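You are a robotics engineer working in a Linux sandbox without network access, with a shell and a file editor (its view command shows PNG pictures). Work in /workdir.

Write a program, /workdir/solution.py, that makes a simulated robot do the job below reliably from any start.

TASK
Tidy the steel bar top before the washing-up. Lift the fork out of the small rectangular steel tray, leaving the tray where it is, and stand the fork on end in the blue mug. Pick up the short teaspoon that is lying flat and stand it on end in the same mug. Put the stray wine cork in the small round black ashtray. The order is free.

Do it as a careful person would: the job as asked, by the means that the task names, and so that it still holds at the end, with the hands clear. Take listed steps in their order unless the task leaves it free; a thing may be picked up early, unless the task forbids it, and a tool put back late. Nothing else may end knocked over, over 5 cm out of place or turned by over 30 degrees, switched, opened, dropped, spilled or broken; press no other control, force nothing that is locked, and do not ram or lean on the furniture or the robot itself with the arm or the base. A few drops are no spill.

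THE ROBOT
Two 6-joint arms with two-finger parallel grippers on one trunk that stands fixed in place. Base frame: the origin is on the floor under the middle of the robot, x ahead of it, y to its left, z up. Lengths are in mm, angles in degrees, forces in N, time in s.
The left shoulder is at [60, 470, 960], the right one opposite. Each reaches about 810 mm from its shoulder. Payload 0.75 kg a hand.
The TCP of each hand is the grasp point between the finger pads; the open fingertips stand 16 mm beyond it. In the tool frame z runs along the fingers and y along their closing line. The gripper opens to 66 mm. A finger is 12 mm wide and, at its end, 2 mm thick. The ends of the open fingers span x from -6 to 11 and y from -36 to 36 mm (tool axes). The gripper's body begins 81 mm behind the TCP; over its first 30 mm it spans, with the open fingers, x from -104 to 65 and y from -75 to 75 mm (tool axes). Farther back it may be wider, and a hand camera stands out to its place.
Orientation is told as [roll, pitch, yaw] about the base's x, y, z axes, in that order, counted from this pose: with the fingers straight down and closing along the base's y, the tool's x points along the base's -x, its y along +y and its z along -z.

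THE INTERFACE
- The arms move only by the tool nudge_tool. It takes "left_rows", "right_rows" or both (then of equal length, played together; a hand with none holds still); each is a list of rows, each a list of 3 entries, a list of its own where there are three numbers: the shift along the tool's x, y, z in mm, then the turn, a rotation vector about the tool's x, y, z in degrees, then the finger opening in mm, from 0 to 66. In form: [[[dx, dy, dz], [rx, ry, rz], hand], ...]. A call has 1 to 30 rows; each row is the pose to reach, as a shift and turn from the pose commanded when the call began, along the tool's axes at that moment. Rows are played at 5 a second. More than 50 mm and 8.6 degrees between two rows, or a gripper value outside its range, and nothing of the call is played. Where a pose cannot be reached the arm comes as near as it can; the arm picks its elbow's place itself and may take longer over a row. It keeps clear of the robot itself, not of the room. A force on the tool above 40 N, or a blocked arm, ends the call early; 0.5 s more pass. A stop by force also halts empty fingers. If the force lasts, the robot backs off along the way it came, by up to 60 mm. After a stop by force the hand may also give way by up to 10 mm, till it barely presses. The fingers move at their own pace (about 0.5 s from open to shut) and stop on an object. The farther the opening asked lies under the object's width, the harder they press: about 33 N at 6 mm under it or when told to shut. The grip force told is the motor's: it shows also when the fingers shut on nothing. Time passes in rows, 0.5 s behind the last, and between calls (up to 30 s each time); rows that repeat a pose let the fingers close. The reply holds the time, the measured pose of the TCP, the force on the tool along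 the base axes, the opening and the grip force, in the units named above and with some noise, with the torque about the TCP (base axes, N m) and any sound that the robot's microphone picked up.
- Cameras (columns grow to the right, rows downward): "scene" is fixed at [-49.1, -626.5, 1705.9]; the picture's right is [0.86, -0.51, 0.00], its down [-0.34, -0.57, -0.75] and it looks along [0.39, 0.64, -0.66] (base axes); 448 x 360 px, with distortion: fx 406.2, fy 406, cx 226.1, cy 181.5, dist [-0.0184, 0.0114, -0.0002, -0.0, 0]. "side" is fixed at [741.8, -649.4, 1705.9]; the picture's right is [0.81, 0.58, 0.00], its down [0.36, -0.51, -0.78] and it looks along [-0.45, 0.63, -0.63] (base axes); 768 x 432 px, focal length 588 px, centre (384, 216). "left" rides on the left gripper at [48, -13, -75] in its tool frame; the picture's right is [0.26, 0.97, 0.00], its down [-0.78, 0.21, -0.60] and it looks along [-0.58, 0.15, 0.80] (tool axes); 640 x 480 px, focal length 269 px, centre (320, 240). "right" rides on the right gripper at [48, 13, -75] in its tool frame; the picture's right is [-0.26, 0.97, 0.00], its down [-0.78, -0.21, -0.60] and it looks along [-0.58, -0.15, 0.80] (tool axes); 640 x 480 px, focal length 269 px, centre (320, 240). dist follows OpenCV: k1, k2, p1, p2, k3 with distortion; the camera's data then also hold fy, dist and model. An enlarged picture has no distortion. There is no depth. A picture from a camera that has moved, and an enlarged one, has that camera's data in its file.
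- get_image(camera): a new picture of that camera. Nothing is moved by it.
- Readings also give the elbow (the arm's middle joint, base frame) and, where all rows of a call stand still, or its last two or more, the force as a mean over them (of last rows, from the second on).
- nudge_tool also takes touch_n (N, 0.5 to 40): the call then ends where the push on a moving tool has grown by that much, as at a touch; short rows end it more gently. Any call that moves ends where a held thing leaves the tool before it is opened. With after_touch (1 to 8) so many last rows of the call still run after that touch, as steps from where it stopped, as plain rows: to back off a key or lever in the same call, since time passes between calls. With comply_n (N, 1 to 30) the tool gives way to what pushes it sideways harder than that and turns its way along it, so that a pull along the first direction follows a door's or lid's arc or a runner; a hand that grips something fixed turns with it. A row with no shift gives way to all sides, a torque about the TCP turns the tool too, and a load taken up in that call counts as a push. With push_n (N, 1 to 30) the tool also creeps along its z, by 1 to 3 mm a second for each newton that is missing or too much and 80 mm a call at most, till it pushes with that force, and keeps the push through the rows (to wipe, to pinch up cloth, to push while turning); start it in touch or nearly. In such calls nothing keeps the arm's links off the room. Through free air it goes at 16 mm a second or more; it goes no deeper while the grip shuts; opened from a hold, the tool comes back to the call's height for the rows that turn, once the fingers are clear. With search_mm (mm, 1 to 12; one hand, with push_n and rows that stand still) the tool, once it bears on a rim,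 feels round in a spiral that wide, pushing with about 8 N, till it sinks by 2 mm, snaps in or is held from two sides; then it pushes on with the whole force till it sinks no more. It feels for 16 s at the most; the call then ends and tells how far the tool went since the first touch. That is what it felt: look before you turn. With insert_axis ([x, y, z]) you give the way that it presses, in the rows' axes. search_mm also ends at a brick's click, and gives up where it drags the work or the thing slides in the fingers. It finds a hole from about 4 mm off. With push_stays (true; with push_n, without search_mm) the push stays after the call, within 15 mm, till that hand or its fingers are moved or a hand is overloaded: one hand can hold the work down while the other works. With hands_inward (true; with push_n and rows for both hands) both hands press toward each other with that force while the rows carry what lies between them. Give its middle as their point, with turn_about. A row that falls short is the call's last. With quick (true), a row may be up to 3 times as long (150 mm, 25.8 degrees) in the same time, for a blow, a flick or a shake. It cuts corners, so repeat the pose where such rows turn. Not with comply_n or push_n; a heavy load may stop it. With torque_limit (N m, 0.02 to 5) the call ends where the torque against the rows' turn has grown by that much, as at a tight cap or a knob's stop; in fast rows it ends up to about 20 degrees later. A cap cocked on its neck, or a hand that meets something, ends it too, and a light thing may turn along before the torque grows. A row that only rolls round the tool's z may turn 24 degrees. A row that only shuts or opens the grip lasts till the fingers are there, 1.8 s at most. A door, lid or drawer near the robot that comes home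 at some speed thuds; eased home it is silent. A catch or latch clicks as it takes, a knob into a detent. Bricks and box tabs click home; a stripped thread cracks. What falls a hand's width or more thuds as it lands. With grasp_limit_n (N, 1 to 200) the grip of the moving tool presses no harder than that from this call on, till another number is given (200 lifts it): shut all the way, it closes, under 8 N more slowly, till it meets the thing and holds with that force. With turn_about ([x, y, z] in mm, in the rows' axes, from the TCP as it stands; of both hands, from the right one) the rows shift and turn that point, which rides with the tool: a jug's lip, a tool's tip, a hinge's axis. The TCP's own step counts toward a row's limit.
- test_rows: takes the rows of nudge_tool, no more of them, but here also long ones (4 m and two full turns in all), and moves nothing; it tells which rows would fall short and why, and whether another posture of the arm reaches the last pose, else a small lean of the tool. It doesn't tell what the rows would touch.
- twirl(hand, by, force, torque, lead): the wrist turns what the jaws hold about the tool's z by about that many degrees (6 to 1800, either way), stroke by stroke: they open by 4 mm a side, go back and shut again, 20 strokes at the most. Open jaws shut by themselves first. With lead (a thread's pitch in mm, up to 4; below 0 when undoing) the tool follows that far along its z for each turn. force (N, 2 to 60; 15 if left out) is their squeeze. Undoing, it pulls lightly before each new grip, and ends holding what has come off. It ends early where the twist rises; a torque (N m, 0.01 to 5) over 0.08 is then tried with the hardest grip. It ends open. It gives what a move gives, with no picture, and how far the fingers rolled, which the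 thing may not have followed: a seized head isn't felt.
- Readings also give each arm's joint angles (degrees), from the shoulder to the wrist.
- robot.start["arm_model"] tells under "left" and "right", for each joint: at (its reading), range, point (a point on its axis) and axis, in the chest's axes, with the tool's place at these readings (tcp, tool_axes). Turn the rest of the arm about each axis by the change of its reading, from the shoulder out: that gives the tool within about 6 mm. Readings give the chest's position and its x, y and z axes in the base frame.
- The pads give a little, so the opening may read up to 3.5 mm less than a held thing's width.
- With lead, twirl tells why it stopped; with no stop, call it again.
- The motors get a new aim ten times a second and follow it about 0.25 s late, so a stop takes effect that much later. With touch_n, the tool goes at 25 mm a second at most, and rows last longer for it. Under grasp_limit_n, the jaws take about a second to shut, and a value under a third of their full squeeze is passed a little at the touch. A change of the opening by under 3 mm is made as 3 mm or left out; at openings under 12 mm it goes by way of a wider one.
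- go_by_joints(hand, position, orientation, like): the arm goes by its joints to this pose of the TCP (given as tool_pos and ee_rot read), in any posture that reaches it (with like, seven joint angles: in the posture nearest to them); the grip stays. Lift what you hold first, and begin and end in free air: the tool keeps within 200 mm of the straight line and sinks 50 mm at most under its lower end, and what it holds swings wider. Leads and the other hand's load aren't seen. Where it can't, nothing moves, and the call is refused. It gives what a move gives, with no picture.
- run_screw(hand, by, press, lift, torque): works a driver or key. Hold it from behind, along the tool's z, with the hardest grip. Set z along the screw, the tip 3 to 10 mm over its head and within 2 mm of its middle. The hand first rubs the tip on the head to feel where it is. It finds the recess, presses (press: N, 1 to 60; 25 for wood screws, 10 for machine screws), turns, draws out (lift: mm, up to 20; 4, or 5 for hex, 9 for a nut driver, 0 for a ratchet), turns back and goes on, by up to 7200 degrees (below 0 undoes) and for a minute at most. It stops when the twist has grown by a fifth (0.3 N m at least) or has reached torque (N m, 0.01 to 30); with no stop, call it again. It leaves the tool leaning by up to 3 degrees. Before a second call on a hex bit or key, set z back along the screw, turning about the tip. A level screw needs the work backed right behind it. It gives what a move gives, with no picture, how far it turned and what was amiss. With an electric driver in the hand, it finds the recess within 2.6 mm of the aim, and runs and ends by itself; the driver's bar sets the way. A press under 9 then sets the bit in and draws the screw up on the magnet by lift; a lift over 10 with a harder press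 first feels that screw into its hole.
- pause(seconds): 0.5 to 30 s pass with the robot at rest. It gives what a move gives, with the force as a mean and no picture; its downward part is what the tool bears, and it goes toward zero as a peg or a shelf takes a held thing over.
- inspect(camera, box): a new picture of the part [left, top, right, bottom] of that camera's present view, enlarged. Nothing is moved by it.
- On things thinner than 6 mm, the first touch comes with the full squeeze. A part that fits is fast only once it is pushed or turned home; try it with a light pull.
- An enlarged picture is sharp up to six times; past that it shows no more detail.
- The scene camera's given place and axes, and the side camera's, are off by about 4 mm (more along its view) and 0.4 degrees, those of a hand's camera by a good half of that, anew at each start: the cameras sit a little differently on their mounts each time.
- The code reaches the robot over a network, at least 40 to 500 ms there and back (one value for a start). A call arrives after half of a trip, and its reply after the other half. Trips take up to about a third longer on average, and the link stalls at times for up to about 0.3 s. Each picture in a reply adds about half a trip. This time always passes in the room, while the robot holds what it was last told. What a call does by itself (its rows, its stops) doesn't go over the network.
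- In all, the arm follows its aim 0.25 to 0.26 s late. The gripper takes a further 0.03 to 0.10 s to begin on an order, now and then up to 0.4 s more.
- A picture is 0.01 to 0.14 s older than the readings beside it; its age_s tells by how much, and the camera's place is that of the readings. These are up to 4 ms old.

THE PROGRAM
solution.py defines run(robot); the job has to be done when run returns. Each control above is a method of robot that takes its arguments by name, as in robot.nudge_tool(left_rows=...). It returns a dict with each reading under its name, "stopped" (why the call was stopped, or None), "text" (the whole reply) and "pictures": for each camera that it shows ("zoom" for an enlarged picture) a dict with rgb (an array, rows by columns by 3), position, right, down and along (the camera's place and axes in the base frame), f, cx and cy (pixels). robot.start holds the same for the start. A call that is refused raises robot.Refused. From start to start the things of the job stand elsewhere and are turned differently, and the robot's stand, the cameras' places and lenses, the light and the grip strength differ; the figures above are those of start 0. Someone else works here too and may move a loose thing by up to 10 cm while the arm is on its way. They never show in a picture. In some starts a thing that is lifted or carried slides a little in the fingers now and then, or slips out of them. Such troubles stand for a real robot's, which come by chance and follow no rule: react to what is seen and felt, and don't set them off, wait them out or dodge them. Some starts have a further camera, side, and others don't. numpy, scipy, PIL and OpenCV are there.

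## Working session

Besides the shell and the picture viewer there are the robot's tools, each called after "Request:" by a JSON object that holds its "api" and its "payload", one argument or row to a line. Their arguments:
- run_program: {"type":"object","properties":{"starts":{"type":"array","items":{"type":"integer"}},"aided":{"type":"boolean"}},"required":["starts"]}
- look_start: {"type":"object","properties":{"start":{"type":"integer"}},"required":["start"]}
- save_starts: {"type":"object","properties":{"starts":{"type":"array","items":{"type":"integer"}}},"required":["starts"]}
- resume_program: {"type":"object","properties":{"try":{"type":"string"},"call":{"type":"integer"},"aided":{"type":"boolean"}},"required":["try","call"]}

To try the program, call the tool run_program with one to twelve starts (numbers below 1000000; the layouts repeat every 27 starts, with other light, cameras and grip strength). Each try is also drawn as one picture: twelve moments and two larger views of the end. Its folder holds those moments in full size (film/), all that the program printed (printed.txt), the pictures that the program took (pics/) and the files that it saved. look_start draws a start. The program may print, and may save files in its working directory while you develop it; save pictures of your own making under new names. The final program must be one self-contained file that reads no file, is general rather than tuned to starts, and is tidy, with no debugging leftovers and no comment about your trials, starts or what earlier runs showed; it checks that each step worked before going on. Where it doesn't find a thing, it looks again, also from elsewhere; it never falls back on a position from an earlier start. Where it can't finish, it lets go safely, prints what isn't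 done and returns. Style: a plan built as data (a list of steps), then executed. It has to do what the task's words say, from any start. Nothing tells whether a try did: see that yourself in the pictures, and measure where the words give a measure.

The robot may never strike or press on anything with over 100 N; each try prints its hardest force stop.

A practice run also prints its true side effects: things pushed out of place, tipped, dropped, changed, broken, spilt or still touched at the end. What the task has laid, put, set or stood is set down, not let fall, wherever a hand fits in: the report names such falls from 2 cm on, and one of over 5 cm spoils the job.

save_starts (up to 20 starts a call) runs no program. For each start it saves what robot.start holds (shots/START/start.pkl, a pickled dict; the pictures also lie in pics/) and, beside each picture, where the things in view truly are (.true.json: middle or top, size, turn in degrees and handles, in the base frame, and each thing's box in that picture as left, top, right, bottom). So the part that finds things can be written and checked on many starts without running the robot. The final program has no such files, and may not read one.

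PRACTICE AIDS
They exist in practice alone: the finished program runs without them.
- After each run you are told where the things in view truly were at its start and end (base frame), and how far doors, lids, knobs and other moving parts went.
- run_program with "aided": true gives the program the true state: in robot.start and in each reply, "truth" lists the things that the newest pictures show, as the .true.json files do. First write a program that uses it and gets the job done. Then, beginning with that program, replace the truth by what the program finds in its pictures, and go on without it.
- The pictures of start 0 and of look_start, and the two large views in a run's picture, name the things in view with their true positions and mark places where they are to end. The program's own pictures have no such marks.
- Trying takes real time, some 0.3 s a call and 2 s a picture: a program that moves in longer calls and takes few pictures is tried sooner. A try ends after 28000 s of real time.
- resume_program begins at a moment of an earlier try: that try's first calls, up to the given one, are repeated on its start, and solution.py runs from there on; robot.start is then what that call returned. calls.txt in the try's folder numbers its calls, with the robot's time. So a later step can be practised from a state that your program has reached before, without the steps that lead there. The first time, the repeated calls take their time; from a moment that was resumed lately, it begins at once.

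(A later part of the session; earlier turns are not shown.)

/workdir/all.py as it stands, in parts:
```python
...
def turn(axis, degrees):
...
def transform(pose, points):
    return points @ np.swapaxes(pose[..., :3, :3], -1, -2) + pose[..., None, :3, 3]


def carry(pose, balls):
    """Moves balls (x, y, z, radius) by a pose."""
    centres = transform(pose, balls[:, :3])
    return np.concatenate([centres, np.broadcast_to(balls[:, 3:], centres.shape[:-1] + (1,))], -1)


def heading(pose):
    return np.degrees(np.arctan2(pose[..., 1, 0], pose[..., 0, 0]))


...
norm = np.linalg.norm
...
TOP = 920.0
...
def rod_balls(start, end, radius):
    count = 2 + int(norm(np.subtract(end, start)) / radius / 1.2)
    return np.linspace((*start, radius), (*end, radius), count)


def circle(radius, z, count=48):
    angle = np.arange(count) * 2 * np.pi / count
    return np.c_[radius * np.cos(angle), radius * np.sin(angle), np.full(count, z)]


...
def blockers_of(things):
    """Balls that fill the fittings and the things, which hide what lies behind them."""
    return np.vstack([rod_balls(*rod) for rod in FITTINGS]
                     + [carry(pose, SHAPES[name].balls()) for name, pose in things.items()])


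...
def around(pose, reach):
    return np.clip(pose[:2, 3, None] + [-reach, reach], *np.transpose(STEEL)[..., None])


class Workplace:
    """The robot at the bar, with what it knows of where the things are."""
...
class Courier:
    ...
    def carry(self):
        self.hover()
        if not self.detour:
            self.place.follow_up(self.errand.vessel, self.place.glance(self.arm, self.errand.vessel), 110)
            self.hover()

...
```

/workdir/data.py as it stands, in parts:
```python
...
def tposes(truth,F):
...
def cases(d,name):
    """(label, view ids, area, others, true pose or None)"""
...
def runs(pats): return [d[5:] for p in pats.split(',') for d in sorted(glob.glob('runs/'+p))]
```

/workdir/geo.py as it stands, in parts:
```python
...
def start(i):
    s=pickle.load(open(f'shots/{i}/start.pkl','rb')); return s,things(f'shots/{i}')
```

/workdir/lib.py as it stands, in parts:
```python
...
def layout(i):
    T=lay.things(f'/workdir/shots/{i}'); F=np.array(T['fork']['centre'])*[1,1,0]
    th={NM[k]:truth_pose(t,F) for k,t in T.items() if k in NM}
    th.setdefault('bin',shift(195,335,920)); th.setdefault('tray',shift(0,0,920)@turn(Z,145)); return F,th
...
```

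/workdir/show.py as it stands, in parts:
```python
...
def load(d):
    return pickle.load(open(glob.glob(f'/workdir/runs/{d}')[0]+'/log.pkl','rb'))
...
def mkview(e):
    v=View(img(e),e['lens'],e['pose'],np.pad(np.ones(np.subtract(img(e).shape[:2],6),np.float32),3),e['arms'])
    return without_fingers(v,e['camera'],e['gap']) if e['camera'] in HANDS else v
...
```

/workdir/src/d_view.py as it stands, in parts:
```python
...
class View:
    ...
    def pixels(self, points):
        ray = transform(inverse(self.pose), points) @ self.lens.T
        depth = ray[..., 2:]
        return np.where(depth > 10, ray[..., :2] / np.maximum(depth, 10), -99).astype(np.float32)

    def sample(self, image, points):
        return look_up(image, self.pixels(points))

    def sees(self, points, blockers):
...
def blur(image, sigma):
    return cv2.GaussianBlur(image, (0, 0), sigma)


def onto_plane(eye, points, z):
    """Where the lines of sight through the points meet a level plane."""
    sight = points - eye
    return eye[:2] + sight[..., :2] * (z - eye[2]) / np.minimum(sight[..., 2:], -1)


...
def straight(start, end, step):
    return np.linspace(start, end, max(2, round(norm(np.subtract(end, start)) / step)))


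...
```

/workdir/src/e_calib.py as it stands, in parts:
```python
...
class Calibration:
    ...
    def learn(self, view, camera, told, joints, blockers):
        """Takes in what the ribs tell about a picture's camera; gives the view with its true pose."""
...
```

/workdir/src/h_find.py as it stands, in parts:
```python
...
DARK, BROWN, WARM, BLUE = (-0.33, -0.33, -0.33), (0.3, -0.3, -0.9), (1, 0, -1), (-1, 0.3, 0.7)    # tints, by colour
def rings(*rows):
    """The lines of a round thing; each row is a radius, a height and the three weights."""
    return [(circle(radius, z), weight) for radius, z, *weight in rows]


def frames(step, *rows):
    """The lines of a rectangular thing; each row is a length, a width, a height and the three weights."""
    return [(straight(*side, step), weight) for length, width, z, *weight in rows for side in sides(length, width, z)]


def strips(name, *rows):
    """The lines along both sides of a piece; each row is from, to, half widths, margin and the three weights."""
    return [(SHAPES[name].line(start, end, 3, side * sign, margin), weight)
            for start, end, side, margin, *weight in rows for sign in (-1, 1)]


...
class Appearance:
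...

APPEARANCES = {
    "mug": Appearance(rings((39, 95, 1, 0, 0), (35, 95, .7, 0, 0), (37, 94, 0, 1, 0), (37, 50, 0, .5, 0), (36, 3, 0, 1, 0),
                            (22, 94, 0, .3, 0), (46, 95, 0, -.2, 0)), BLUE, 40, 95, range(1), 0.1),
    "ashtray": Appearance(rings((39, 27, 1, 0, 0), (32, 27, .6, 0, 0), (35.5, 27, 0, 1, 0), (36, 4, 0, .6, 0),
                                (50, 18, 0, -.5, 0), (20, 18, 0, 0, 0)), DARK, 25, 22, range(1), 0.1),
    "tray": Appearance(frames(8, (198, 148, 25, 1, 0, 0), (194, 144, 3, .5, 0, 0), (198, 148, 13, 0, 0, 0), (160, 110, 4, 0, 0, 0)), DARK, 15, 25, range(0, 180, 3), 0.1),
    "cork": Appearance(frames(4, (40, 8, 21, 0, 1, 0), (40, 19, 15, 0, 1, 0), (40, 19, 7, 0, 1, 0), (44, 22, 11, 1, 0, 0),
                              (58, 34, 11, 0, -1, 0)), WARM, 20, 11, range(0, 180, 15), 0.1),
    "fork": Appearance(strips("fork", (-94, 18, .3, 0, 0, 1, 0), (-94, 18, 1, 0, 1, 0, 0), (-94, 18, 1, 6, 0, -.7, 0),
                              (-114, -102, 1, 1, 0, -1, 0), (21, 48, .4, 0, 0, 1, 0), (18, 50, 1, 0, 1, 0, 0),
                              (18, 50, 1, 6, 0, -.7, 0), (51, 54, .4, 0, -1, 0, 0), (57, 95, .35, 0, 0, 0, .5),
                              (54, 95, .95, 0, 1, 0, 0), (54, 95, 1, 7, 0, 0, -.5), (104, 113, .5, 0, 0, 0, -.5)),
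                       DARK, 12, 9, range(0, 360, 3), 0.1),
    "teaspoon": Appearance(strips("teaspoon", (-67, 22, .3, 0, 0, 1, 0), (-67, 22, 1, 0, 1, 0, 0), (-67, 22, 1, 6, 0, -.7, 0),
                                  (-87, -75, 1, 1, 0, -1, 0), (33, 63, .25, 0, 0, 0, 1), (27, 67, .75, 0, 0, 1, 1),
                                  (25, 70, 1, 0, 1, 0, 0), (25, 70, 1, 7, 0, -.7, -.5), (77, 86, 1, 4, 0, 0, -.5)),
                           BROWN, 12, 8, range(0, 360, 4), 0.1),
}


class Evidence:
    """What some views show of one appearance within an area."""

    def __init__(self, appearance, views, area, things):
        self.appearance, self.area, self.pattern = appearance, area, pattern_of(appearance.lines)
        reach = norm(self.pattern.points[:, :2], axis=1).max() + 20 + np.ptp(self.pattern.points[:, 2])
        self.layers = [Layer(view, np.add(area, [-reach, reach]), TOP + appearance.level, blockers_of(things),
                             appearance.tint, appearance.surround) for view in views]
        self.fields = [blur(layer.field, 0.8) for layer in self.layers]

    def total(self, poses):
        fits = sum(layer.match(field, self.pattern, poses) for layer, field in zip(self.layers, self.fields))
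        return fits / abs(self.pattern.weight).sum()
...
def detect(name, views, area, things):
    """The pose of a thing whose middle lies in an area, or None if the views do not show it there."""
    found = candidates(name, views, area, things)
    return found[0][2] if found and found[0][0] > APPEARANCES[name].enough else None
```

```bash
cd /workdir && cat lib.py show.py data.py tune.py; ls runs shots; cat t13.py
```

```text
import glob,pickle,time,sys,os
os.environ.setdefault('OMP_NUM_THREADS','1'); os.environ.setdefault('OPENBLAS_NUM_THREADS','1')
exec(compile(''.join(open(f).read() for f in sorted(glob.glob('/workdir/src/*.py'))),'/workdir/all.py','exec'))
open('/workdir/all.py','w').write(''.join(open(f).read() for f in sorted(glob.glob('/workdir/src/*.py'))))
from mont import mont
import lay
np.set_printoptions(suppress=True,linewidth=170,precision=1)
NM={'table bin':'bin','sleeve of plastic cups':'cups','mug':'mug','ashtray':'ashtray','sausage tray':'tray','wine cork':'cork','teaspoon':'teaspoon','fork':'fork'}
def truth_pose(t,F):
    c=np.array(t['centre'])-F; p=shift(c[0],c[1],t['foot_top_z'][0])@turn(Z,t['yaw'])
    return p@shift(-18) if t['name']=='mug' else p
def layout(i):
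    T=lay.things(f'/workdir/shots/{i}'); F=np.array(T['fork']['centre'])*[1,1,0]
    th={NM[k]:truth_pose(t,F) for k,t in T.items() if k in NM}
    th.setdefault('bin',shift(195,335,920)); th.setdefault('tray',shift(0,0,920)@turn(Z,145)); return F,th
def own(h,q):
    s=-1 if h=='left' else 1
    return np.array([s*q[0],q[1],q[3],s*q[4],q[5],s*q[6]])
from lib import *
def load(d):
    return pickle.load(open(glob.glob(f'/workdir/runs/{d}')[0]+'/log.pkl','rb'))
def img(e): return cv2.imdecode(e['jpg'],1)
def mkview(e):
    v=View(img(e),e['lens'],e['pose'],np.pad(np.ones(np.subtract(img(e).shape[:2],6),np.float32),3),e['arms'])
    return without_fingers(v,e['camera'],e['gap']) if e['camera'] in HANDS else v
if __name__=='__main__':
    L=load(sys.argv[1]); F=L.get('F',np.zeros(3))
    for i,c in enumerate(L['calls']):
        if len(sys.argv)>2 and not any(w in c['phase'] for w in sys.argv[2:]): continue
        if c['steps'] is None: print(i+1,c['phase'],c['name'],c['args']); continue
        h,steps,j0,sl=c['steps']; cal=Calibration(); cal.state=c['state']; r=c['reply']
        q=own(h,r[h+'_joint angles'])+cal.joint_errors(h); T=links(cal.shoulder(h),q)[1]; W=links(cal.shoulder(h),steps[-1])[1]
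        n=c['phase'].split()[-1]; t=c['truth'].get(n)
        print(i+1,c['phase'][:10],h[0],len(steps),'tcp',T[:3,3],'err',(T-W)[:3,3],'F',np.round(r[h+'_contact_force']),'gap',r[h+'_finger_gap'],r['stopped'] or '',t and (np.array(t['centre'])-F,t['yaw'],t['tilt']) or '')
def rebuild(L,n):
    """the Workplace as it was after call n"""
    class R: pass
    R.start=dict(L['start'],pictures=pickle.load(open('/workdir/shots/0/start.pkl','rb'))['pictures'])
    W=Workplace(R); c=L['calls'][n-1]; W.calibration.state=c['state'].copy(); W.calibration.fits=dict.fromkeys(W.calibration.fits,3)
    for k in L['calls'][:n]:
        if 'left_finger_gap' in k['reply']:
            for a in W.arms.values(): a.note(k['reply'])
    for h,a in W.arms.items(): a.load=c['load'][h]
    W.things=dict([v for v in L['views'] if v['call']<=n][-1]['things'])
    return W
from show import *
from multiprocessing import Pool
cv2.setNumThreads(1)
def err(name,p,t):
    per={'cork':180,'tray':180,'fork':360,'teaspoon':360}.get(name); a=abs((heading(p)-heading(t)+per/2)%per-per/2) if per else 0
    return norm((p-t)[:2,3]),a
def tposes(truth,F):
    out={}
    for k in SHAPES:
        if k in truth:
            t=truth[k]
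            if t['centre'][2]>(975 if k=='mug' else 950): continue
            c=np.array(t['centre'])-F; p=resting_poses(k,np.array([[c[0],c[1],t['yaw']]]),out)[0]
            out[k]=p@shift(-18) if k=='mug' else p
    return out
def cases(d,name):
    """(label, view ids, area, others, true pose or None)"""
    L=load(d); F=L['F']-[2,1.3,0]; V=L['views']; out=[]; sets=[]
    if d<'009':
        sets.append(('survey',[e['n'] for e in V if e['phase']=='survey' and e['call']>0],None))
        for e in V:
            if e['phase'].startswith('pick') and not e['load']: sets.append(('hand',[e['n']],e['phase'].split()[1]))
    else:
        seen=set()
        for x in L['detects']:
            key=tuple(x['views'])
            if key in seen or x['phase']=='find_bar': continue
            seen.add(key); sets.append((x['phase'].split()[0],list(key),None if x['phase']=='survey' else x['name']))
    for kind,ids,target in sets:
        T=tposes(V[ids[-1]]['truth'],F)
        if any(V[i]['load'] and V[i]['load'][0]==name for i in ids) or kind=='lower': continue
        if target is None: area=np.array(STEEL)
        elif target in T and (target==name or (name=='tray' and target=='fork') or (isinstance(SHAPES[name],Piece) and kind=='confirm')): area=around(T[target],110)
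        else: continue
        if name not in T and (name not in V[ids[-1]]['truth']): continue
        order=list(SHAPES); oth={k:p for k,p in T.items() if k!=name and (target or order.index(k)<order.index(name))}
        t=T.get(name)
        if t is not None and not((t[:2,3]>area[:,0]-1)&(t[:2,3]<area[:,1]+1)).all(): t=None
        ids2=[i for i in ids if V[i]['camera']!='side']
        out.append((f'{d[4:]} {kind} {ids[0]}',ids2,area,oth,t))
        if ids2!=ids and kind=='survey': out.append((f'{d[4:]} {kind}+ {ids[0]}',ids,area,oth,t))
    return L,out
def runs(pats): return [d[5:] for p in pats.split(',') for d in sorted(glob.glob('runs/'+p))]
from data import *
from scipy.optimize import minimize
name=sys.argv[1]; A=APPEARANCES[name]; per={'rings':1,'frames':4,'strips':2}[{'mug':'rings','ashtray':'rings','tray':'frames','cork':'frames'}.get(name,'strips')]
G=len(A.lines)//per; grp=np.concatenate([np.full(len(l[0]),i//per) for i,l in enumerate(A.lines)]); M=np.eye(G)[grp]
def setw(w): A.lines=[(l[0],w[i//per]) for i,l in enumerate(A.lines)]
def feats(E,poses):
    c=sum(l.cues(f,E.pattern,poses) for l,f in zip(E.layers,E.fields)); s=np.array([E.seen(p) for p in poses])
    return np.einsum('pnc,ng->pgc',c,M).reshape(len(poses),-1)/len(grp),s
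def one(a):
    d,w=a; setw(w); L,cs=cases(d,name); out=[]; rng=np.random.default_rng(0)
    for lab,ids,area,oth,t in cs:
        E=Evidence(A,[mkview(L['views'][i]) for i in ids],area,oth); sc=lambda pl:E.total(resting_poses(name,pl,oth))
        pl=np.array([climb(sc,p,9*np.eye(3),6,40)[1] for p in E.rough_places(6)]).reshape(-1,3)
        if not len(pl): continue
        P=resting_poses(name,pl,oth); f,s=feats(E,P); z=E.total(P)/(s+.25)**POW
        er=np.array([err(name,p,t) if t is not None else (99,99) for p in P]); bad=(er[:,0]>14)|(er[:,1]>20)
        r=dict(lab=lab,neg=(f[bad],s[bad]),best=(z.max(),s[z.argmax()],*er[z.argmax()]),other=z[bad].max(initial=0),t=t is not None)
        if t is not None:
            p0=np.r_[t[:2,3],heading(t)]; p=climb(lambda pl:sc(pl)-((pl-p0)**2).sum(1)*.0012*max(1,E.seen(t)),p0,4*np.eye(3),5,40)[1]
            P=resting_poses(name,p[None],oth); r['pos']=feats(E,P); r['true']=(E.total(P)[0]/(r['pos'][1][0]+.25)**POW,r['pos'][1][0])
            off=rng.normal(size=(12,3)); off*=9/norm(off,axis=1)[:,None]; off[:,2]*=len(A.turns)>1
            ax=np.r_[t[:2,0],0]; off[:4]=np.outer([-11,-7,7,11],ax); off=off[norm(off,axis=1)>5]
            r['near']=feats(E,resting_poses(name,p0+off,oth))
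        out.append(r)
    return out
POW=.7
w=np.array([l[1] for l in A.lines[::per]],float); negs=[]
for it in range(int(sys.argv[3])+1):
    with Pool(2) as P: R=sum(P.map(one,[(d,w) for d in runs(sys.argv[2])]),[])
    pos=[r for r in R if r['t'] and r['true'][1]>.45]; tz=np.array([r['true'][0] for r in pos]); oz=np.array([r['other'] for r in R]); e=np.array([r['best'][2:] for r in pos])
    print(f'n {len(pos)}/{len(R)} true',np.percentile(tz,[0,5,25,50]).round(3).tolist(),'other',np.percentile(oz,[50,75,95,100]).round(3).tolist(),'wrong',(e[:,0]>14).sum(),'err',np.percentile(e[:,0],[50,90]),np.percentile(e[:,1],[50,90]))
    if it==int(sys.argv[3]): break
    nz=lambda fs:fs[0]/(fs[1][:,None]+.25)**POW
    negs+=[nz(r['neg']) for r in R]; Xp=np.vstack([nz(r['pos']) for r in pos]); Xn=np.vstack(negs); Xd=np.vstack([nz(r['pos'])-nz(r['near']) for r in pos])
    size=np.repeat(M.sum(0),3)/len(grp); lam=float(sys.argv[4]) if len(sys.argv)>4 else 3e-4
    def loss(v):
        u,b=v[:-1],v[-1]; sp=lambda x:np.logaddexp(0,x)
        return sp(b-Xp@u).mean()+sp(Xn@u-b).sum()/len(R)/(it+1)+.5*sp(-Xd@u).mean()+lam*(size*u*u).sum()
    v=minimize(loss,np.r_[w.ravel()*20,5],method='L-BFGS-B').x; w=v[:-1].reshape(-1,3); w=np.round(w/abs(w).max(),1)+0.
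    print(w.tolist())
for r in sorted(pos,key=lambda r:r['true'][0])[:5]: print('low',r['lab'],np.round(r['true'],2).tolist(),round(r['other'],2),np.round(r['best'],2).tolist())
for r in sorted(R,key=lambda r:-r['other'])[:5]: print('high',r['lab'],round(r['other'],2),np.round(r.get('true',0),2).tolist())
runs:
003_start0
004_start0
004_start4
004_start7
004_start9
005_start0
006_start0
007_start0
008_start1
008_start2
008_start3
008_start4
008_start5
008_start6
008_start7
008_start8
009_start10
009_start11
009_start12
009_start13
009_start14
009_start15
009_start16
009_start17
009_start9

shots:
0
1
10
11
12
13
14
15
16
17
18
19
2
20
21
22
23
24
25
26
3
4
5
6
7
8
9
from show import *
from multiprocessing import Pool
cv2.setNumThreads(1)
def err(name,p,t):
    per={'cork':180,'tray':180,'fork':360,'teaspoon':360}.get(name); a=abs((heading(p)-heading(t)+per/2)%per-per/2) if per else 0
    return norm((p-t)[:2,3]),a
def one(d):
    L=load(d[5:]); V=[mkview(e) for e in L['views'] if e['phase']=='survey' and (e['camera'] in HANDS or (e['call']>0 and e['camera']=='scene'))]
    T=L['views'][len(V)]['truth']; T={k:truth_pose(t,L['F']-[2,1.3,0]) for k,t in [e for e in L['views'] if e['phase']=='survey'][-1]['truth'].items() if k in SHAPES}
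    line=d[9:]; th={}; t0=time.time()
    for name in APPEARANCES:
        C=candidates(name,V,((-150,270),(-110,600)),th); e=err(name,C[0][2],T[name]); th[name]=T[name]
        other=[c for c in C if norm((c[2]-T[name])[:2,3])>15]
        line+=f' | {name[:4]} {C[0][0]:.2f}/{other[0][0] if other else 0:.2f} n{C[0][1]:.1f} e{e[0]:.0f},{e[1]:.0f}'
    return line+f' {time.time()-t0:.0f}s'
if __name__=='__main__':
    for l in Pool(2).map(one,sorted(glob.glob('runs/'+sys.argv[1]))): print(l)
```

View /workdir/start0/pics/000_side.png

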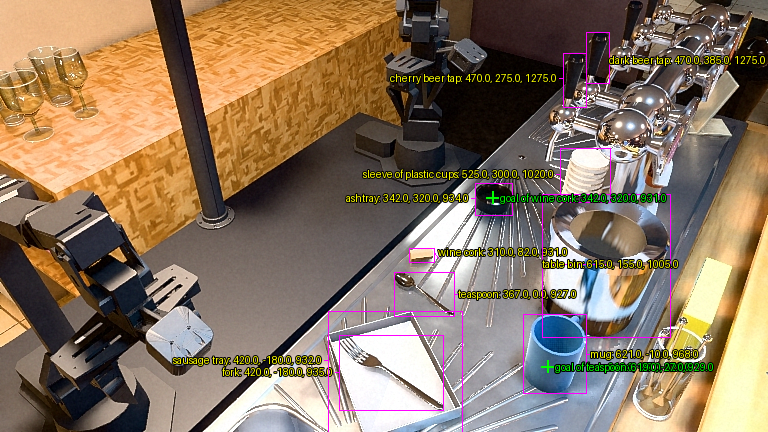

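```bash
cd /workdir && sed -i 's/^POW=.7/POW=.85/' tune.py && for n in fork cork; do echo == $n; timeout 280 python tune.py $n '00[689]*' 2; done
```

```text
== fork
n 70/94 true [0.171, 0.19, 0.251, 0.318] other [0.208, 0.237, 0.301, 0.321] wrong 2 err [2.2 4.7] [0.5 1.1]
[[-0.1, 0.2, 0.2], [0.3, 0.1, 0.3], [-0.1, 0.1, -0.2], [-0.1, -0.1, -0.3], [-0.5, 0.5, -0.1], [1.0, 0.3, 0.6], [0.0, -0.2, -0.2], [-0.7, 0.4, 0.6], [0.1, 0.3, 0.2], [0.3, 0.4, 0.4], [-0.1, -0.2, -0.3], [-0.1, -0.1, 0.1]]
n 69/94 true [0.101, 0.161, 0.186, 0.212] other [0.11, 0.127, 0.143, 0.157] wrong 0 err [2.3 4.1] [0.3 0.7]
[[-0.1, 0.3, 0.1], [0.4, 0.3, 0.3], [-0.1, 0.0, -0.2], [0.0, -0.3, -0.3], [-0.6, 0.5, -0.1], [1.0, 0.3, 0.6], [0.0, -0.3, -0.2], [-0.7, 0.2, 0.6], [0.1, 0.3, 0.2], [0.3, 0.3, 0.3], [-0.2, -0.1, -0.4], [0.0, 0.0, 0.0]]
n 70/94 true [0.122, 0.181, 0.206, 0.23] other [0.122, 0.144, 0.168, 0.182] wrong 1 err [2.4 4.2] [0.2 0.6]
low start16 approach 40 [0.11999999731779099, 1.1699999570846558] 0.13 [0.13, 1.2, 19.99, 174.84]
low start17 approach 68 [0.17000000178813934, 1.1699999570846558] 0.12 [0.17, 1.16, 2.19, 0.4]
low start8 hand 25 [0.17000000178813934, 0.5799999833106995] 0.14 [0.17, 0.61, 5.56, 0.72]
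low start16 approach 37 [0.17000000178813934, 1.809999942779541] 0.11 [0.17, 1.81, 1.31, 0.44]
low start9 approach 49 [0.1899999976158142, 1.100000023841858] 0.11 [0.19, 1.09, 3.9, 0.03]
high start1 survey 1 0.18 [0.2800000011920929, 3.9600000381469727]
high start7 survey+ 1 0.18 [0.25999999046325684, 3.7100000381469727]
high start8 survey 1 0.17 [0.25999999046325684, 3.190000057220459]
high start2 survey 1 0.17 [0.3100000023841858, 2.2200000286102295]
high start7 survey 1 0.17 [0.25, 2.7899999618530273]
== cork
n 80/96 true [0.204, 0.251, 0.298, 0.343] other [0.168, 0.194, 0.241, 0.294] wrong 1 err [1.9 3.7] [0.9 3. ]
[[0.3, 1.0, -0.3], [0.7, 0.7, 0.3], [0.3, 0.9, 0.0], [0.3, 0.1, 0.2], [-0.1, -0.5, -0.1]]
n 80/96 true [0.161, 0.207, 0.25, 0.282] other [0.136, 0.157, 0.184, 0.229] wrong 1 err [1.8 3.2] [0.9 2.8]
[[0.3, 1.0, -0.3], [0.8, 0.7, 0.4], [0.3, 0.9, 0.0], [0.3, 0.0, 0.1], [-0.1, -0.5, -0.1]]
n 80/96 true [0.165, 0.213, 0.25, 0.28] other [0.135, 0.156, 0.183, 0.224] wrong 0 err [1.7 3. ] [0.9 2.7]
low start5 hand 10 [0.1599999964237213, 0.8100000023841858] 0.16 [0.16, 0.91, 8.6, 8.6]
low start13 approach 17 [0.1899999976158142, 0.8600000143051147] 0.12 [0.19, 0.88, 1.04, 0.99]
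low start15 confirm 27 [0.1899999976158142, 1.309999942779541] 0.12 [0.19, 1.32, 2.13, 1.11]
low start6 hand 9 [0.20000000298023224, 1.0] 0.11 [0.2, 1.0, 2.44, 0.99]
low start11 confirm 27 [0.20999999344348907, 1.0499999523162842] 0.17 [0.21, 1.06, 0.6, 0.03]
high start15 survey+ 6 0.22 [0.3700000047683716, 6.0]
high start5 survey+ 1 0.22 [0.36000001430511475, 5.0]
high start0 hand 10 0.2 [0.2199999988079071, 1.0]
high start17 approach 17 0.19 [0.2800000011920929, 1.850000023841858]
high start16 survey+ 6 0.18 [0.3799999952316284, 6.0]
```

```bash
cd /workdir && for n in mug ashtray tray; do echo == $n; timeout 190 python tune.py $n '00[689]*' 2; done
```

```text
== mug
n 64/66 true [0.252, 0.334, 0.395, 0.449] other [0.167, 0.198, 0.232, 0.258] wrong 0 err [1.7 4.3] [0. 0.]
[[0.6, 0.4, 0.4], [1.0, 0.6, 0.7], [0.8, 0.5, 0.5], [0.2, 0.4, 0.0], [0.3, 0.4, 0.3], [-0.1, 0.5, -0.1], [-0.3, -0.7, 0.0]]
n 64/66 true [0.214, 0.28, 0.35, 0.397] other [0.109, 0.125, 0.145, 0.168] wrong 0 err [1.7 4. ] [0. 0.]
[[0.5, 0.4, 0.3], [1.0, 0.6, 0.7], [0.8, 0.6, 0.5], [0.2, 0.4, 0.0], [0.3, 0.4, 0.2], [-0.1, 0.6, -0.1], [-0.3, -0.7, 0.0]]
n 64/66 true [0.219, 0.288, 0.361, 0.408] other [0.118, 0.131, 0.155, 0.175] wrong 0 err [1.6 4. ] [0. 0.]
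low start15 carry 37 [0.2199999988079071, 0.5] 0.13 [0.22, 0.5, 1.53, 0.0]
low start9 carry 37 [0.25999999046325684, 0.699999988079071] 0.11 [0.26, 0.7, 1.6, 0.0]
low start16 confirm 50 [0.27000001072883606, 0.8700000047683716] 0.1 [0.27, 0.88, 1.68, 0.0]
low start9 carry 53 [0.2800000011920929, 0.8199999928474426] 0.13 [0.29, 0.82, 2.25, 0.0]
low start12 carry 77 [0.3100000023841858, 0.9100000262260437] 0.14 [0.32, 0.91, 1.66, 0.0]
high start1 survey 1 0.18 [0.4399999976158142, 2.190000057220459]
high start7 survey 1 0.16 [0.4300000071525574, 2.509999990463257]
high start11 survey 6 0.15 [0.44999998807907104, 2.9000000953674316]
high start10 survey 6 0.15 [0.4399999976158142, 3.0]
high start15 survey+ 6 0.15 [0.5099999904632568, 5.519999980926514]
== ashtray
n 54/54 true [0.289, 0.345, 0.406, 0.441] other [0.146, 0.187, 0.24, 0.279] wrong 0 err [1.3 2.3] [0. 0.]
[[0.8, 0.0, 0.4], [0.4, 0.7, 0.2], [0.2, 0.6, 0.2], [0.1, 1.0, -0.1], [0.1, -0.5, 0.1], [-0.1, 0.1, -0.1]]
n 54/54 true [0.271, 0.31, 0.356, 0.397] other [0.135, 0.167, 0.219, 0.249] wrong 0 err [1.3 2.5] [0. 0.]
[[0.8, 0.0, 0.4], [0.4, 0.7, 0.2], [0.3, 0.6, 0.2], [0.2, 1.0, -0.1], [0.1, -0.5, 0.1], [-0.1, 0.1, -0.1]]
n 54/54 true [0.266, 0.303, 0.35, 0.39] other [0.132, 0.164, 0.216, 0.244] wrong 0 err [1.4 2.5] [0. 0.]
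low start9 carry 21 [0.27000001072883606, 1.5399999618530273] 0.13 [0.29, 1.48, 5.45, 0.0]
low start10 carry 21 [0.27000001072883606, 1.0] 0.13 [0.27, 1.0, 1.19, 0.0]
low start17 carry 21 [0.30000001192092896, 1.409999966621399] 0.15 [0.3, 1.41, 1.76, 0.0]
low start13 carry 21 [0.30000001192092896, 1.4199999570846558] 0.07 [0.31, 1.43, 3.55, 0.0]
low start14 carry 21 [0.3100000023841858, 1.2100000381469727] 0.09 [0.31, 1.21, 0.85, 0.0]
high start10 survey 6 0.24 [0.3799999952316284, 2.5999999046325684]
high start13 survey 6 0.22 [0.4099999964237213, 3.9200000762939453]
high start5 survey+ 1 0.22 [0.4099999964237213, 5.599999904632568]
high start3 survey 1 0.21 [0.3400000035762787, 1.9500000476837158]
high start11 survey 6 0.21 [0.4099999964237213, 3.569999933242798]
== tray
n 65/70 true [0.166, 0.183, 0.233, 0.278] other [0.165, 0.186, 0.218, 0.23] wrong 0 err [1.9 3.1] [0.4 0.9]
[[0.4, -0.2, 0.2], [0.6, 0.4, 0.5], [0.1, 1.0, 0.0], [-0.1, -0.6, -0.2]]
n 66/70 true [0.164, 0.214, 0.254, 0.283] other [0.13, 0.147, 0.168, 0.19] wrong 4 err [2.3 5.6] [0.3 1. ]
[[0.4, -0.3, 0.2], [0.6, 0.3, 0.5], [0.1, 1.0, 0.0], [-0.1, -0.5, -0.2]]
n 65/70 true [0.169, 0.216, 0.255, 0.287] other [0.129, 0.147, 0.166, 0.186] wrong 4 err [2.2 4.9] [0.2 1. ]
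low start1 hand 25 [0.17000000178813934, 0.46000000834465027] 0.12 [0.14, 0.46, 6.18, 1.71]
low start0 hand 19 [0.20000000298023224, 0.47999998927116394] 0.12 [0.2, 0.48, 3.24, 0.99]
low start16 approach 40 [0.20999999344348907, 1.2699999809265137] 0.13 [0.2, 1.28, 5.52, 0.61]
low start12 approach 73 [0.2199999988079071, 1.2699999809265137] 0.12 [0.12, 1.31, 39.08, 89.22]
low start0 survey 1 [0.2199999988079071, 3.359999895095825] 0.11 [0.22, 3.37, 2.12, 0.04]
high start13 approach 46 0.19 [0.3199999928474426, 1.2799999713897705]
high start10 approach 56 0.18 [0.27000001072883606, 1.1299999952316284]
high start16 survey+ 6 0.18 [0.3499999940395355, 4.840000152587891]
high start13 survey+ 6 0.17 [0.3499999940395355, 4.099999904632568]
high start11 approach 49 0.16 [0.27000001072883606, 0.8700000047683716]
```

```bash
cd /workdir && python - <<'EOF'
import re
s=open('src/h_find.py').read()
a=s.index('APPEARANCES = {'); b=s.index('class Evidence')
new='''APPEARANCES = {
    "mug": Appearance(rings(
        (39, 95, .5, .4, .3), (35, 95, 1, .6, .7), (37, 94, .8, .6, .5), (37, 50, .2, .4, 0),
        (36, 3, .3, .4, .2), (22, 94, -.1, .6, -.1), (46, 95, -.3, -.7, 0),
    ), BLUE, 40, 95, range(1), 0.19),
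    "ashtray": Appearance(rings(
        (39, 27, .8, 0, .4), (32, 27, .4, .7, .2), (35.5, 27, .3, .6, .2), (36, 4, .2, 1, -.1),
        (50, 18, .1, -.5, .1), (20, 18, -.1, .1, -.1),
    ), DARK, 25, 22, range(1), 0.23),
    "tray": Appearance(frames(
        8, (198, 148, 25, .8, -.1, .2), (194, 144, 3, .6, .3, .4), (198, 148, 13, .1, .6, 0),
        (160, 110, 4, -.1, -.4, -.2),
    ), DARK, 15, 25, range(0, 180, 3), 0.17),
    "cork": Appearance(frames(
        4, (40, 8, 21, .3, 1, -.3), (40, 19, 15, .8, .7, .4), (40, 19, 7, .3, .9, 0),
        (44, 22, 11, .3, 0, .1), (58, 34, 11, -.1, -.5, -.1),
    ), WARM, 20, 11, range(0, 180, 15), 0.18),
    "fork": Appearance(strips(
        "fork", (-94, 18, .3, 0, -.1, .3, .1), (-94, 18, 1, 0, .4, .3, .3), (-94, 18, 1, 6, -.1, 0, -.2),
        (-114, -102, 1, 1, 0, -.3, -.3), (21, 48, .4, 0, -.6, .5, -.1), (18, 50, 1, 0, 1, .3, .6),
        (18, 50, 1, 6, 0, -.3, -.2), (51, 54, .4, 0, -.7, .2, .6), (57, 95, .35, 0, .1, .3, .2),
        (54, 95, .95, 0, .3, .3, .3), (54, 95, 1, 7, -.2, -.1, -.4),
    ), DARK, 12, 9, range(0, 360, 3), 0.15),
    "teaspoon": Appearance(strips(
        "teaspoon", (-67, 22, .3, 0, .1, .5, .1), (-67, 22, 1, 0, .7, .1, .2), (-67, 22, 1, 6, -.2, 0, 0),
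        (-87, -75, 1, 1, -.6, -.6, -1), (33, 63, .25, 0, .1, .2, .2), (27, 67, .75, 0, .1, .6, .2),
        (25, 70, 1, 0, .6, .2, .4), (25, 70, 1, 7, .2, -.2, -.1), (77, 86, 1, 4, -.3, -.4, -.1),
    ), BROWN, 12, 8, range(0, 360, 4), 0.14),
}


'''
open('src/h_find.py','w').write(s[:a]+new+s[b:])
EOF
for n in teaspoon tray; do echo == $n; timeout 190 python tune.py $n '00[689]*' 0; done
cat > t19.py <<'EOF'
from data import *
HP=np.vstack([straight((50,0,75),(68,0,72),4),straight((68,0,70),(66,0,30),8)])
BODY=rod_balls((0,0,16),(0,0,78),43)
def handle(pose,views,things):
    poses=pose@turn(Z,np.arange(0,360,6)); points=transform(poses,HP); votes=0
    bl=np.vstack([blockers_of(things),carry(pose,BODY)])
    for view in views:
        behind=np.insert(onto_plane(view.pose[:3,3],points,TOP),2,TOP,-1)
        seen=view.sees(behind,carry(pose,BODY))&view.sees(points,blockers_of(things))
        tint=blur(np.log(np.float32(view.rgb)+20)@np.float32(BLUE),1)
        blue=view.sample(tint,points)
        if not seen.any(): continue
        base=np.median(blue[seen]); 
        votes=votes+(np.clip((blue-base)/.3,0,1)-.25)*seen
    return poses,votes.sum(1)
def one(d):
    L,cs=cases(d,'mug'); out=[]
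    for lab,ids,area,oth,t in cs:
        if t is None or 'survey' not in lab: continue
        V=[mkview(L['views'][i]) for i in ids]
        p=detect('mug',V,around(t,20),oth)
        if p is None: out.append(lab+' none'); continue
        poses,v=handle(p,V,oth); k=v.argmax(); e=(heading(poses)-heading(t)+180)%360-180
        out.append(f'{lab} head {heading(t):.0f} err {e[k]:.0f} v {v[k]:.1f} other {v[abs(e)>25].max():.1f}')
    return out
if __name__=='__main__':
    for o in Pool(2).map(one,runs('00[689]*')): print(*o,sep=' | ')
EOF
python t19.py
```

```text
== teaspoon
n 94/116 true [0.118, 0.146, 0.185, 0.216] other [0.134, 0.154, 0.181, 0.209] wrong 2 err [2.2 4.8] [0.7 1.7]
low start8 hand 17 [0.11999999731779099, 0.550000011920929] 0.19 [0.19, 0.75, 23.53, 179.44]
low start14 approach 46 [0.11999999731779099, 1.0499999523162842] 0.12 [0.12, 0.94, 69.38, 36.9]
low start6 hand 17 [0.14000000059604645, 0.5899999737739563] 0.12 [0.15, 0.57, 4.02, 5.84]
low start0 hand 17 [0.14000000059604645, 0.5699999928474426] 0.13 [0.14, 0.58, 3.09, 1.47]
low start11 approach 33 [0.15000000596046448, 0.9900000095367432] 0.12 [0.2, 0.99, 8.02, 9.75]
high start12 confirm 83 0.21 0
high start2 survey 1 0.2 [0.23999999463558197, 3.6700000762939453]
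high start8 survey 1 0.19 [0.27000001072883606, 4.039999961853027]
high start15 survey+ 6 0.19 [0.2800000011920929, 5.860000133514404]
high start10 survey 6 0.19 [0.25, 3.569999933242798]
== tray
n 66/70 true [0.157, 0.197, 0.236, 0.27] other [0.134, 0.148, 0.175, 0.201] wrong 1 err [1.9 3.7] [0.2 0.7]
low start1 hand 25 [0.1599999964237213, 0.44999998807907104] 0.07 [0.07, 0.35, 68.12, 31.94]
low start16 approach 40 [0.1899999976158142, 1.2699999809265137] 0.12 [0.13, 1.28, 8.91, 4.62]
low start0 hand 19 [0.20000000298023224, 0.49000000953674316] 0.12 [0.2, 0.48, 2.75, 0.11]
low start5 hand 25 [0.20000000298023224, 0.4699999988079071] 0.14 [0.2, 0.46, 1.57, 0.06]
low start12 approach 73 [0.20000000298023224, 1.2699999809265137] 0.1 [0.2, 1.26, 3.79, 0.24]
high start11 survey+ 6 0.2 [0.33000001311302185, 3.440000057220459]
high start11 survey 6 0.19 [0.30000001192092896, 2.190000057220459]
high start10 approach 56 0.18 [0.27000001072883606, 1.1399999856948853]
high start8 survey+ 1 0.18 [0.3400000035762787, 4.739999771118164]
high start15 approach 46 0.17 [0.27000001072883606, 1.0800000429153442]
start0 survey 1 head 84 err 4 v 14.4 other 1.9 | start0 survey+ 1 head 84 err -0 v 20.1 other 8.8
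start1 survey 1 head 6 err 1 v 15.8 other 3.7 | start1 survey+ 1 head 6 err 2 v 29.2 other 7.6
start2 survey 1 head 0 err 0 v 21.0 other 9.0 | start2 survey+ 1 head 0 err -0 v 34.5 other 4.1
start3 survey 1 head -9 err 0 v 12.0 other 2.5 | start3 survey+ 1 head -9 err 4 v 18.2 other 2.7
start4 survey 1 head 0 err 1 v 18.3 other 5.0 | start4 survey+ 1 head 0 err 3 v 32.8 other 5.3
start5 survey 1 head 79 err 2 v 21.2 other 2.9 | start5 survey+ 1 head 79 err 2 v 25.3 other 3.2
start6 survey 1 head -105 err 3 v 19.6 other 5.1 | start6 survey+ 1 head -105 err -3 v 21.2 other 3.0
start7 survey 1 head 0 err 4 v 21.0 other 2.4 | start7 survey+ 1 head 0 err 6 v 37.5 other 10.4
start8 survey 1 head -53 err -1 v 18.6 other 8.9 | start8 survey+ 1 head -53 err 1 v 23.2 other 14.0
start10 survey 6 head 0 err 0 v 15.8 other 2.2 | start10 survey+ 6 head 0 err 0 v 26.2 other 3.6
start11 survey 6 head 113 err -2 v 27.8 other 4.3 | start11 survey+ 6 head 113 err -4 v 27.8 other 5.0
start12 survey 6 head -84 err 0 v 5.7 other 3.1 | start12 survey+ 6 head -84 err -0 v 10.9 other 2.1
start13 survey 6 head 0 err 1 v 18.0 other 7.9 | start13 survey+ 6 head 0 err 1 v 25.5 other 6.8
start14 survey 6 head -94 err -2 v 5.3 other 1.4 | start14 survey+ 6 head -94 err 1 v 11.3 other 4.9
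start15 survey 6 head 0 err 2 v 19.6 other 4.4 | start15 survey+ 6 head 0 err 4 v 34.0 other 5.8
start16 survey 6 head -161 err 2 v 11.5 other 2.2 | start16 survey+ 6 head -161 err 2 v 21.8 other 7.5
start17 survey 6 head 12 err 1 v 17.1 other 12.2 | start17 survey+ 6 head 12 err -3 v 22.2 other 11.6
start9 survey 6 head -51 err 5 v 9.3 other 8.5 | start9 survey+ 6 head -51 err -3 v 15.3 other 9.2
```

```bash
cd /workdir && cat mont.py && cat > t20.py <<'EOF'
from data import *
ims=[]
for d in runs(sys.argv[1]):
    L=load(d); F=L['F']-[2,1.3,0]
    for e in L['views']:
        if e['phase'] in('confirm teaspoon','confirm fork') and e['camera'] in sys.argv[2].split(','):
            v=mkview(e); T=tposes(e['truth'],F); m=T['mug']
            px=v.pixels(transform(m,np.vstack([circle(90,0),circle(90,170)])))
            c=v.pixels(transform(m,np.array([[0,0,95.]])))[0]; r=int(130*v.lens[0,0]/norm(v.pose[:3,3]-m[:3,3]-[0,0,95]))
            im=cv2.getRectSubPix(v.rgb,(2*r,2*r),(float(c[0]),float(c[1]))); im=cv2.resize(im,(260,260),interpolation=cv2.INTER_CUBIC)
            cv2.putText(im,d[9:]+e['phase'][7:10],(2,12),0,.45,(255,255,0),1); ims.append(im)
ims+=[ims[0]*0]*(-len(ims)%6)
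cv2.imwrite('v/a.png',np.vstack([np.hstack(ims[i:i+6]) for i in range(0,len(ims),6)])[...,::-1])
EOF
python t20.py '009*' left,right
```

```text
import cv2,numpy as np,sys
def mont(ims,cols,out,labels=None):
    h=max(i.shape[0] for i in ims); w=max(i.shape[1] for i in ims)
    rows=(len(ims)+cols-1)//cols
    M=np.zeros((rows*h,cols*w,3),np.uint8)
    for k,i in enumerate(ims):
        i=i.copy()
        if i.ndim==2: i=cv2.cvtColor(i,cv2.COLOR_GRAY2BGR)
        if labels: cv2.putText(i,str(labels[k]),(4,16),0,0.55,(0,255,0),2)
        M[k//cols*h:k//cols*h+i.shape[0],k%cols*w:k%cols*w+i.shape[1]]=i
    cv2.imwrite(out,M)
```

View /workdir/v/a.png

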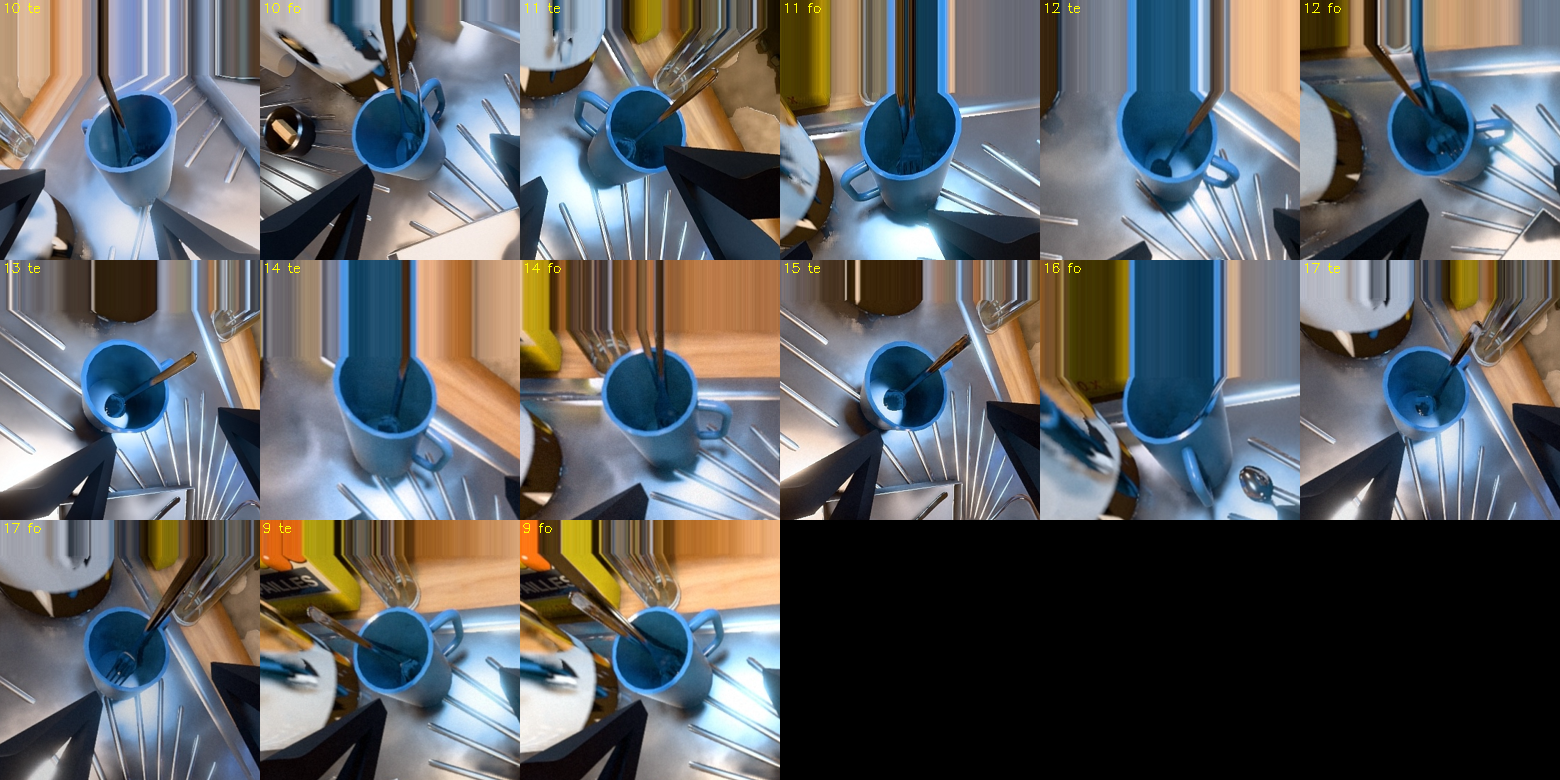

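```bash
cd /workdir && cat > t21.py <<'EOF'
from data import *
def one(i):
    class R: pass
    R.start=pickle.load(open(f'shots/{i}/start.pkl','rb')); F=layout(i)[0]-[2,1.3,0]; line=f'{i} F {F[:2]}'
    for cam in ('scene','side'):
        if cam not in R.start['pictures']: continue
        W=Workplace(R); t0=time.time(); W.learn(cam,W.whole[cam]); c=W.calibration
        line+=f' | {cam} fit {c.fits["bar"]} err {c.state[:2]-F[:2]} sd {np.sqrt(np.diag(c.spread)[:2])} {time.time()-t0:.1f}s'
    return line
if __name__=='__main__':
    for l in Pool(2).map(one,sorted(map(int,os.listdir('shots')))): print(l)
EOF
python t21.py
```

```text
0 F [ 418.  -181.3] | scene fit 0 err [ 52.  -18.7] sd [80. 90.] 1.3s | side fit 1 err [8.6 0.5] sd [6.3 5.7] 1.1s
1 F [ 518.  -131.3] | scene fit 0 err [-48.  -68.7] sd [80. 90.] 1.4s | side fit 1 err [ 4.2 -2.8] sd [6.6 6.5] 1.2s
2 F [ 418.  -231.3] | scene fit 1 err [-13. -22.] sd [7.1 5.8] 1.3s | side fit 1 err [ 9.7 -4.3] sd [7.2 6.3] 1.3s
3 F [ 468.  -181.3] | scene fit 0 err [  2.  -18.7] sd [80. 90.] 1.3s | side fit 1 err [ 2.2 -8.4] sd [5.9 6.2] 1.4s
4 F [ 418.  -231.3] | scene fit 0 err [52.  31.3] sd [80. 90.] 1.3s | side fit 1 err [ 7.3 -6.3] sd [5.7 6.4] 1.4s
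5 F [ 418.  -231.3] | scene fit 1 err [ -7.7 -11.2] sd [6.6 6.5] 1.4s | side fit 1 err [ 1.2 -2.8] sd [6.9 6.3] 1.3s
6 F [ 468.  -281.3] | scene fit 0 err [ 2.  81.3] sd [80. 90.] 1.4s | side fit 1 err [ -4.4 -16.1] sd [6.4 7.2] 1.2s
7 F [ 468.  -131.3] | scene fit 0 err [  2.  -68.7] sd [80. 90.] 1.4s | side fit 1 err [ 5.2 -1.2] sd [6.3 6.5] 1.1s
8 F [ 418.  -131.3] | scene fit 0 err [ 52.  -68.7] sd [80. 90.] 1.3s | side fit 1 err [ 3.  -3.9] sd [5.7 5.6] 1.4s
9 F [ 468.  -281.3] | scene fit 1 err [ 3.2 -5.8] sd [5.9 5.7] 1.4s | side fit 0 err [ 2.  81.3] sd [80. 90.] 1.6s
10 F [ 468.  -181.3] | scene fit 0 err [  2.  -18.7] sd [80. 90.] 1.4s | side fit 1 err [-0.9 -9.9] sd [6.2 6.2] 1.4s
11 F [ 418.  -231.3] | scene fit 0 err [52.  31.3] sd [80. 90.] 1.2s | side fit 1 err [ 9.7 -1.6] sd [5.8 6.3] 1.4s
12 F [ 418.  -231.3] | scene fit 0 err [52.  31.3] sd [80. 90.] 1.2s | side fit 1 err [6.1 0.4] sd [6.3 5.8] 1.4s
13 F [ 418.  -231.3] | scene fit 0 err [52.  31.3] sd [80. 90.] 1.3s | side fit 0 err [52.  31.3] sd [80. 90.] 1.4s
14 F [ 468.  -281.3] | scene fit 0 err [ 2.  81.3] sd [80. 90.] 1.3s | side fit 1 err [ 16.6 -10. ] sd [7.6 6. ] 1.5s
15 F [ 418.  -231.3] | scene fit 1 err [ 7.2 -1.7] sd [7.4 7.2] 1.5s | side fit 1 err [1.6 0.8] sd [6.3 5.7] 1.3s
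16 F [ 418.  -231.3] | scene fit 1 err [-21.4  -6.9] sd [5.7 6.8] 1.2s | side fit 1 err [-2.2  4.1] sd [6.7 5.9] 1.4s
17 F [ 418.  -231.3] | scene fit 0 err [52.  31.3] sd [80. 90.] 1.3s | side fit 0 err [52.  31.3] sd [80. 90.] 1.5s
18 F [ 468.  -281.3] | scene fit 0 err [ 2.  81.3] sd [80. 90.] 1.5s | side fit 1 err [-12.7  -7.1] sd [5.5 6.7] 1.2s
19 F [ 468.  -131.3] | scene fit 1 err [-18.8 -21.7] sd [7.5 6.8] 1.4s | side fit 1 err [4.2 2.5] sd [6.5 6.9] 1.4s
20 F [ 418.  -231.3] | scene fit 0 err [52.  31.3] sd [80. 90.] 1.4s | side fit 1 err [-1.9 -1.9] sd [6.8 6.5] 1.4s
21 F [ 418.  -181.3] | scene fit 1 err [1.6 6.5] sd [6.7 6.1] 1.2s | side fit 1 err [-10.3 -20.8] sd [7.3 6.3] 1.4s
22 F [ 418.  -231.3] | scene fit 0 err [52.  31.3] sd [80. 90.] 1.3s | side fit 1 err [-0.4  5.1] sd [7.  6.8] 1.4s
23 F [ 468.  -181.3] | scene fit 0 err [  2.  -18.7] sd [80. 90.] 1.5s | side fit 1 err [-2.1 -1. ] sd [6.2 6.2] 1.4s
24 F [ 468.  -131.3] | scene fit 0 err [  2.  -68.7] sd [80. 90.] 1.2s | side fit 1 err [-5.4  2.1] sd [6.7 5.9] 1.2s
25 F [ 468.  -231.3] | scene fit 1 err [ 0.4 -8.8] sd [6.8 6.1] 1.4s | side fit 1 err [-3.2 -2.6] sd [5.9 5.9] 1.2s
26 F [ 418.  -131.3] | scene fit 0 err [ 52.  -68.7] sd [80. 90.] 1.4s | side fit 1 err [ 0.7 -4.7] sd [7.4 6.3] 1.3s
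```

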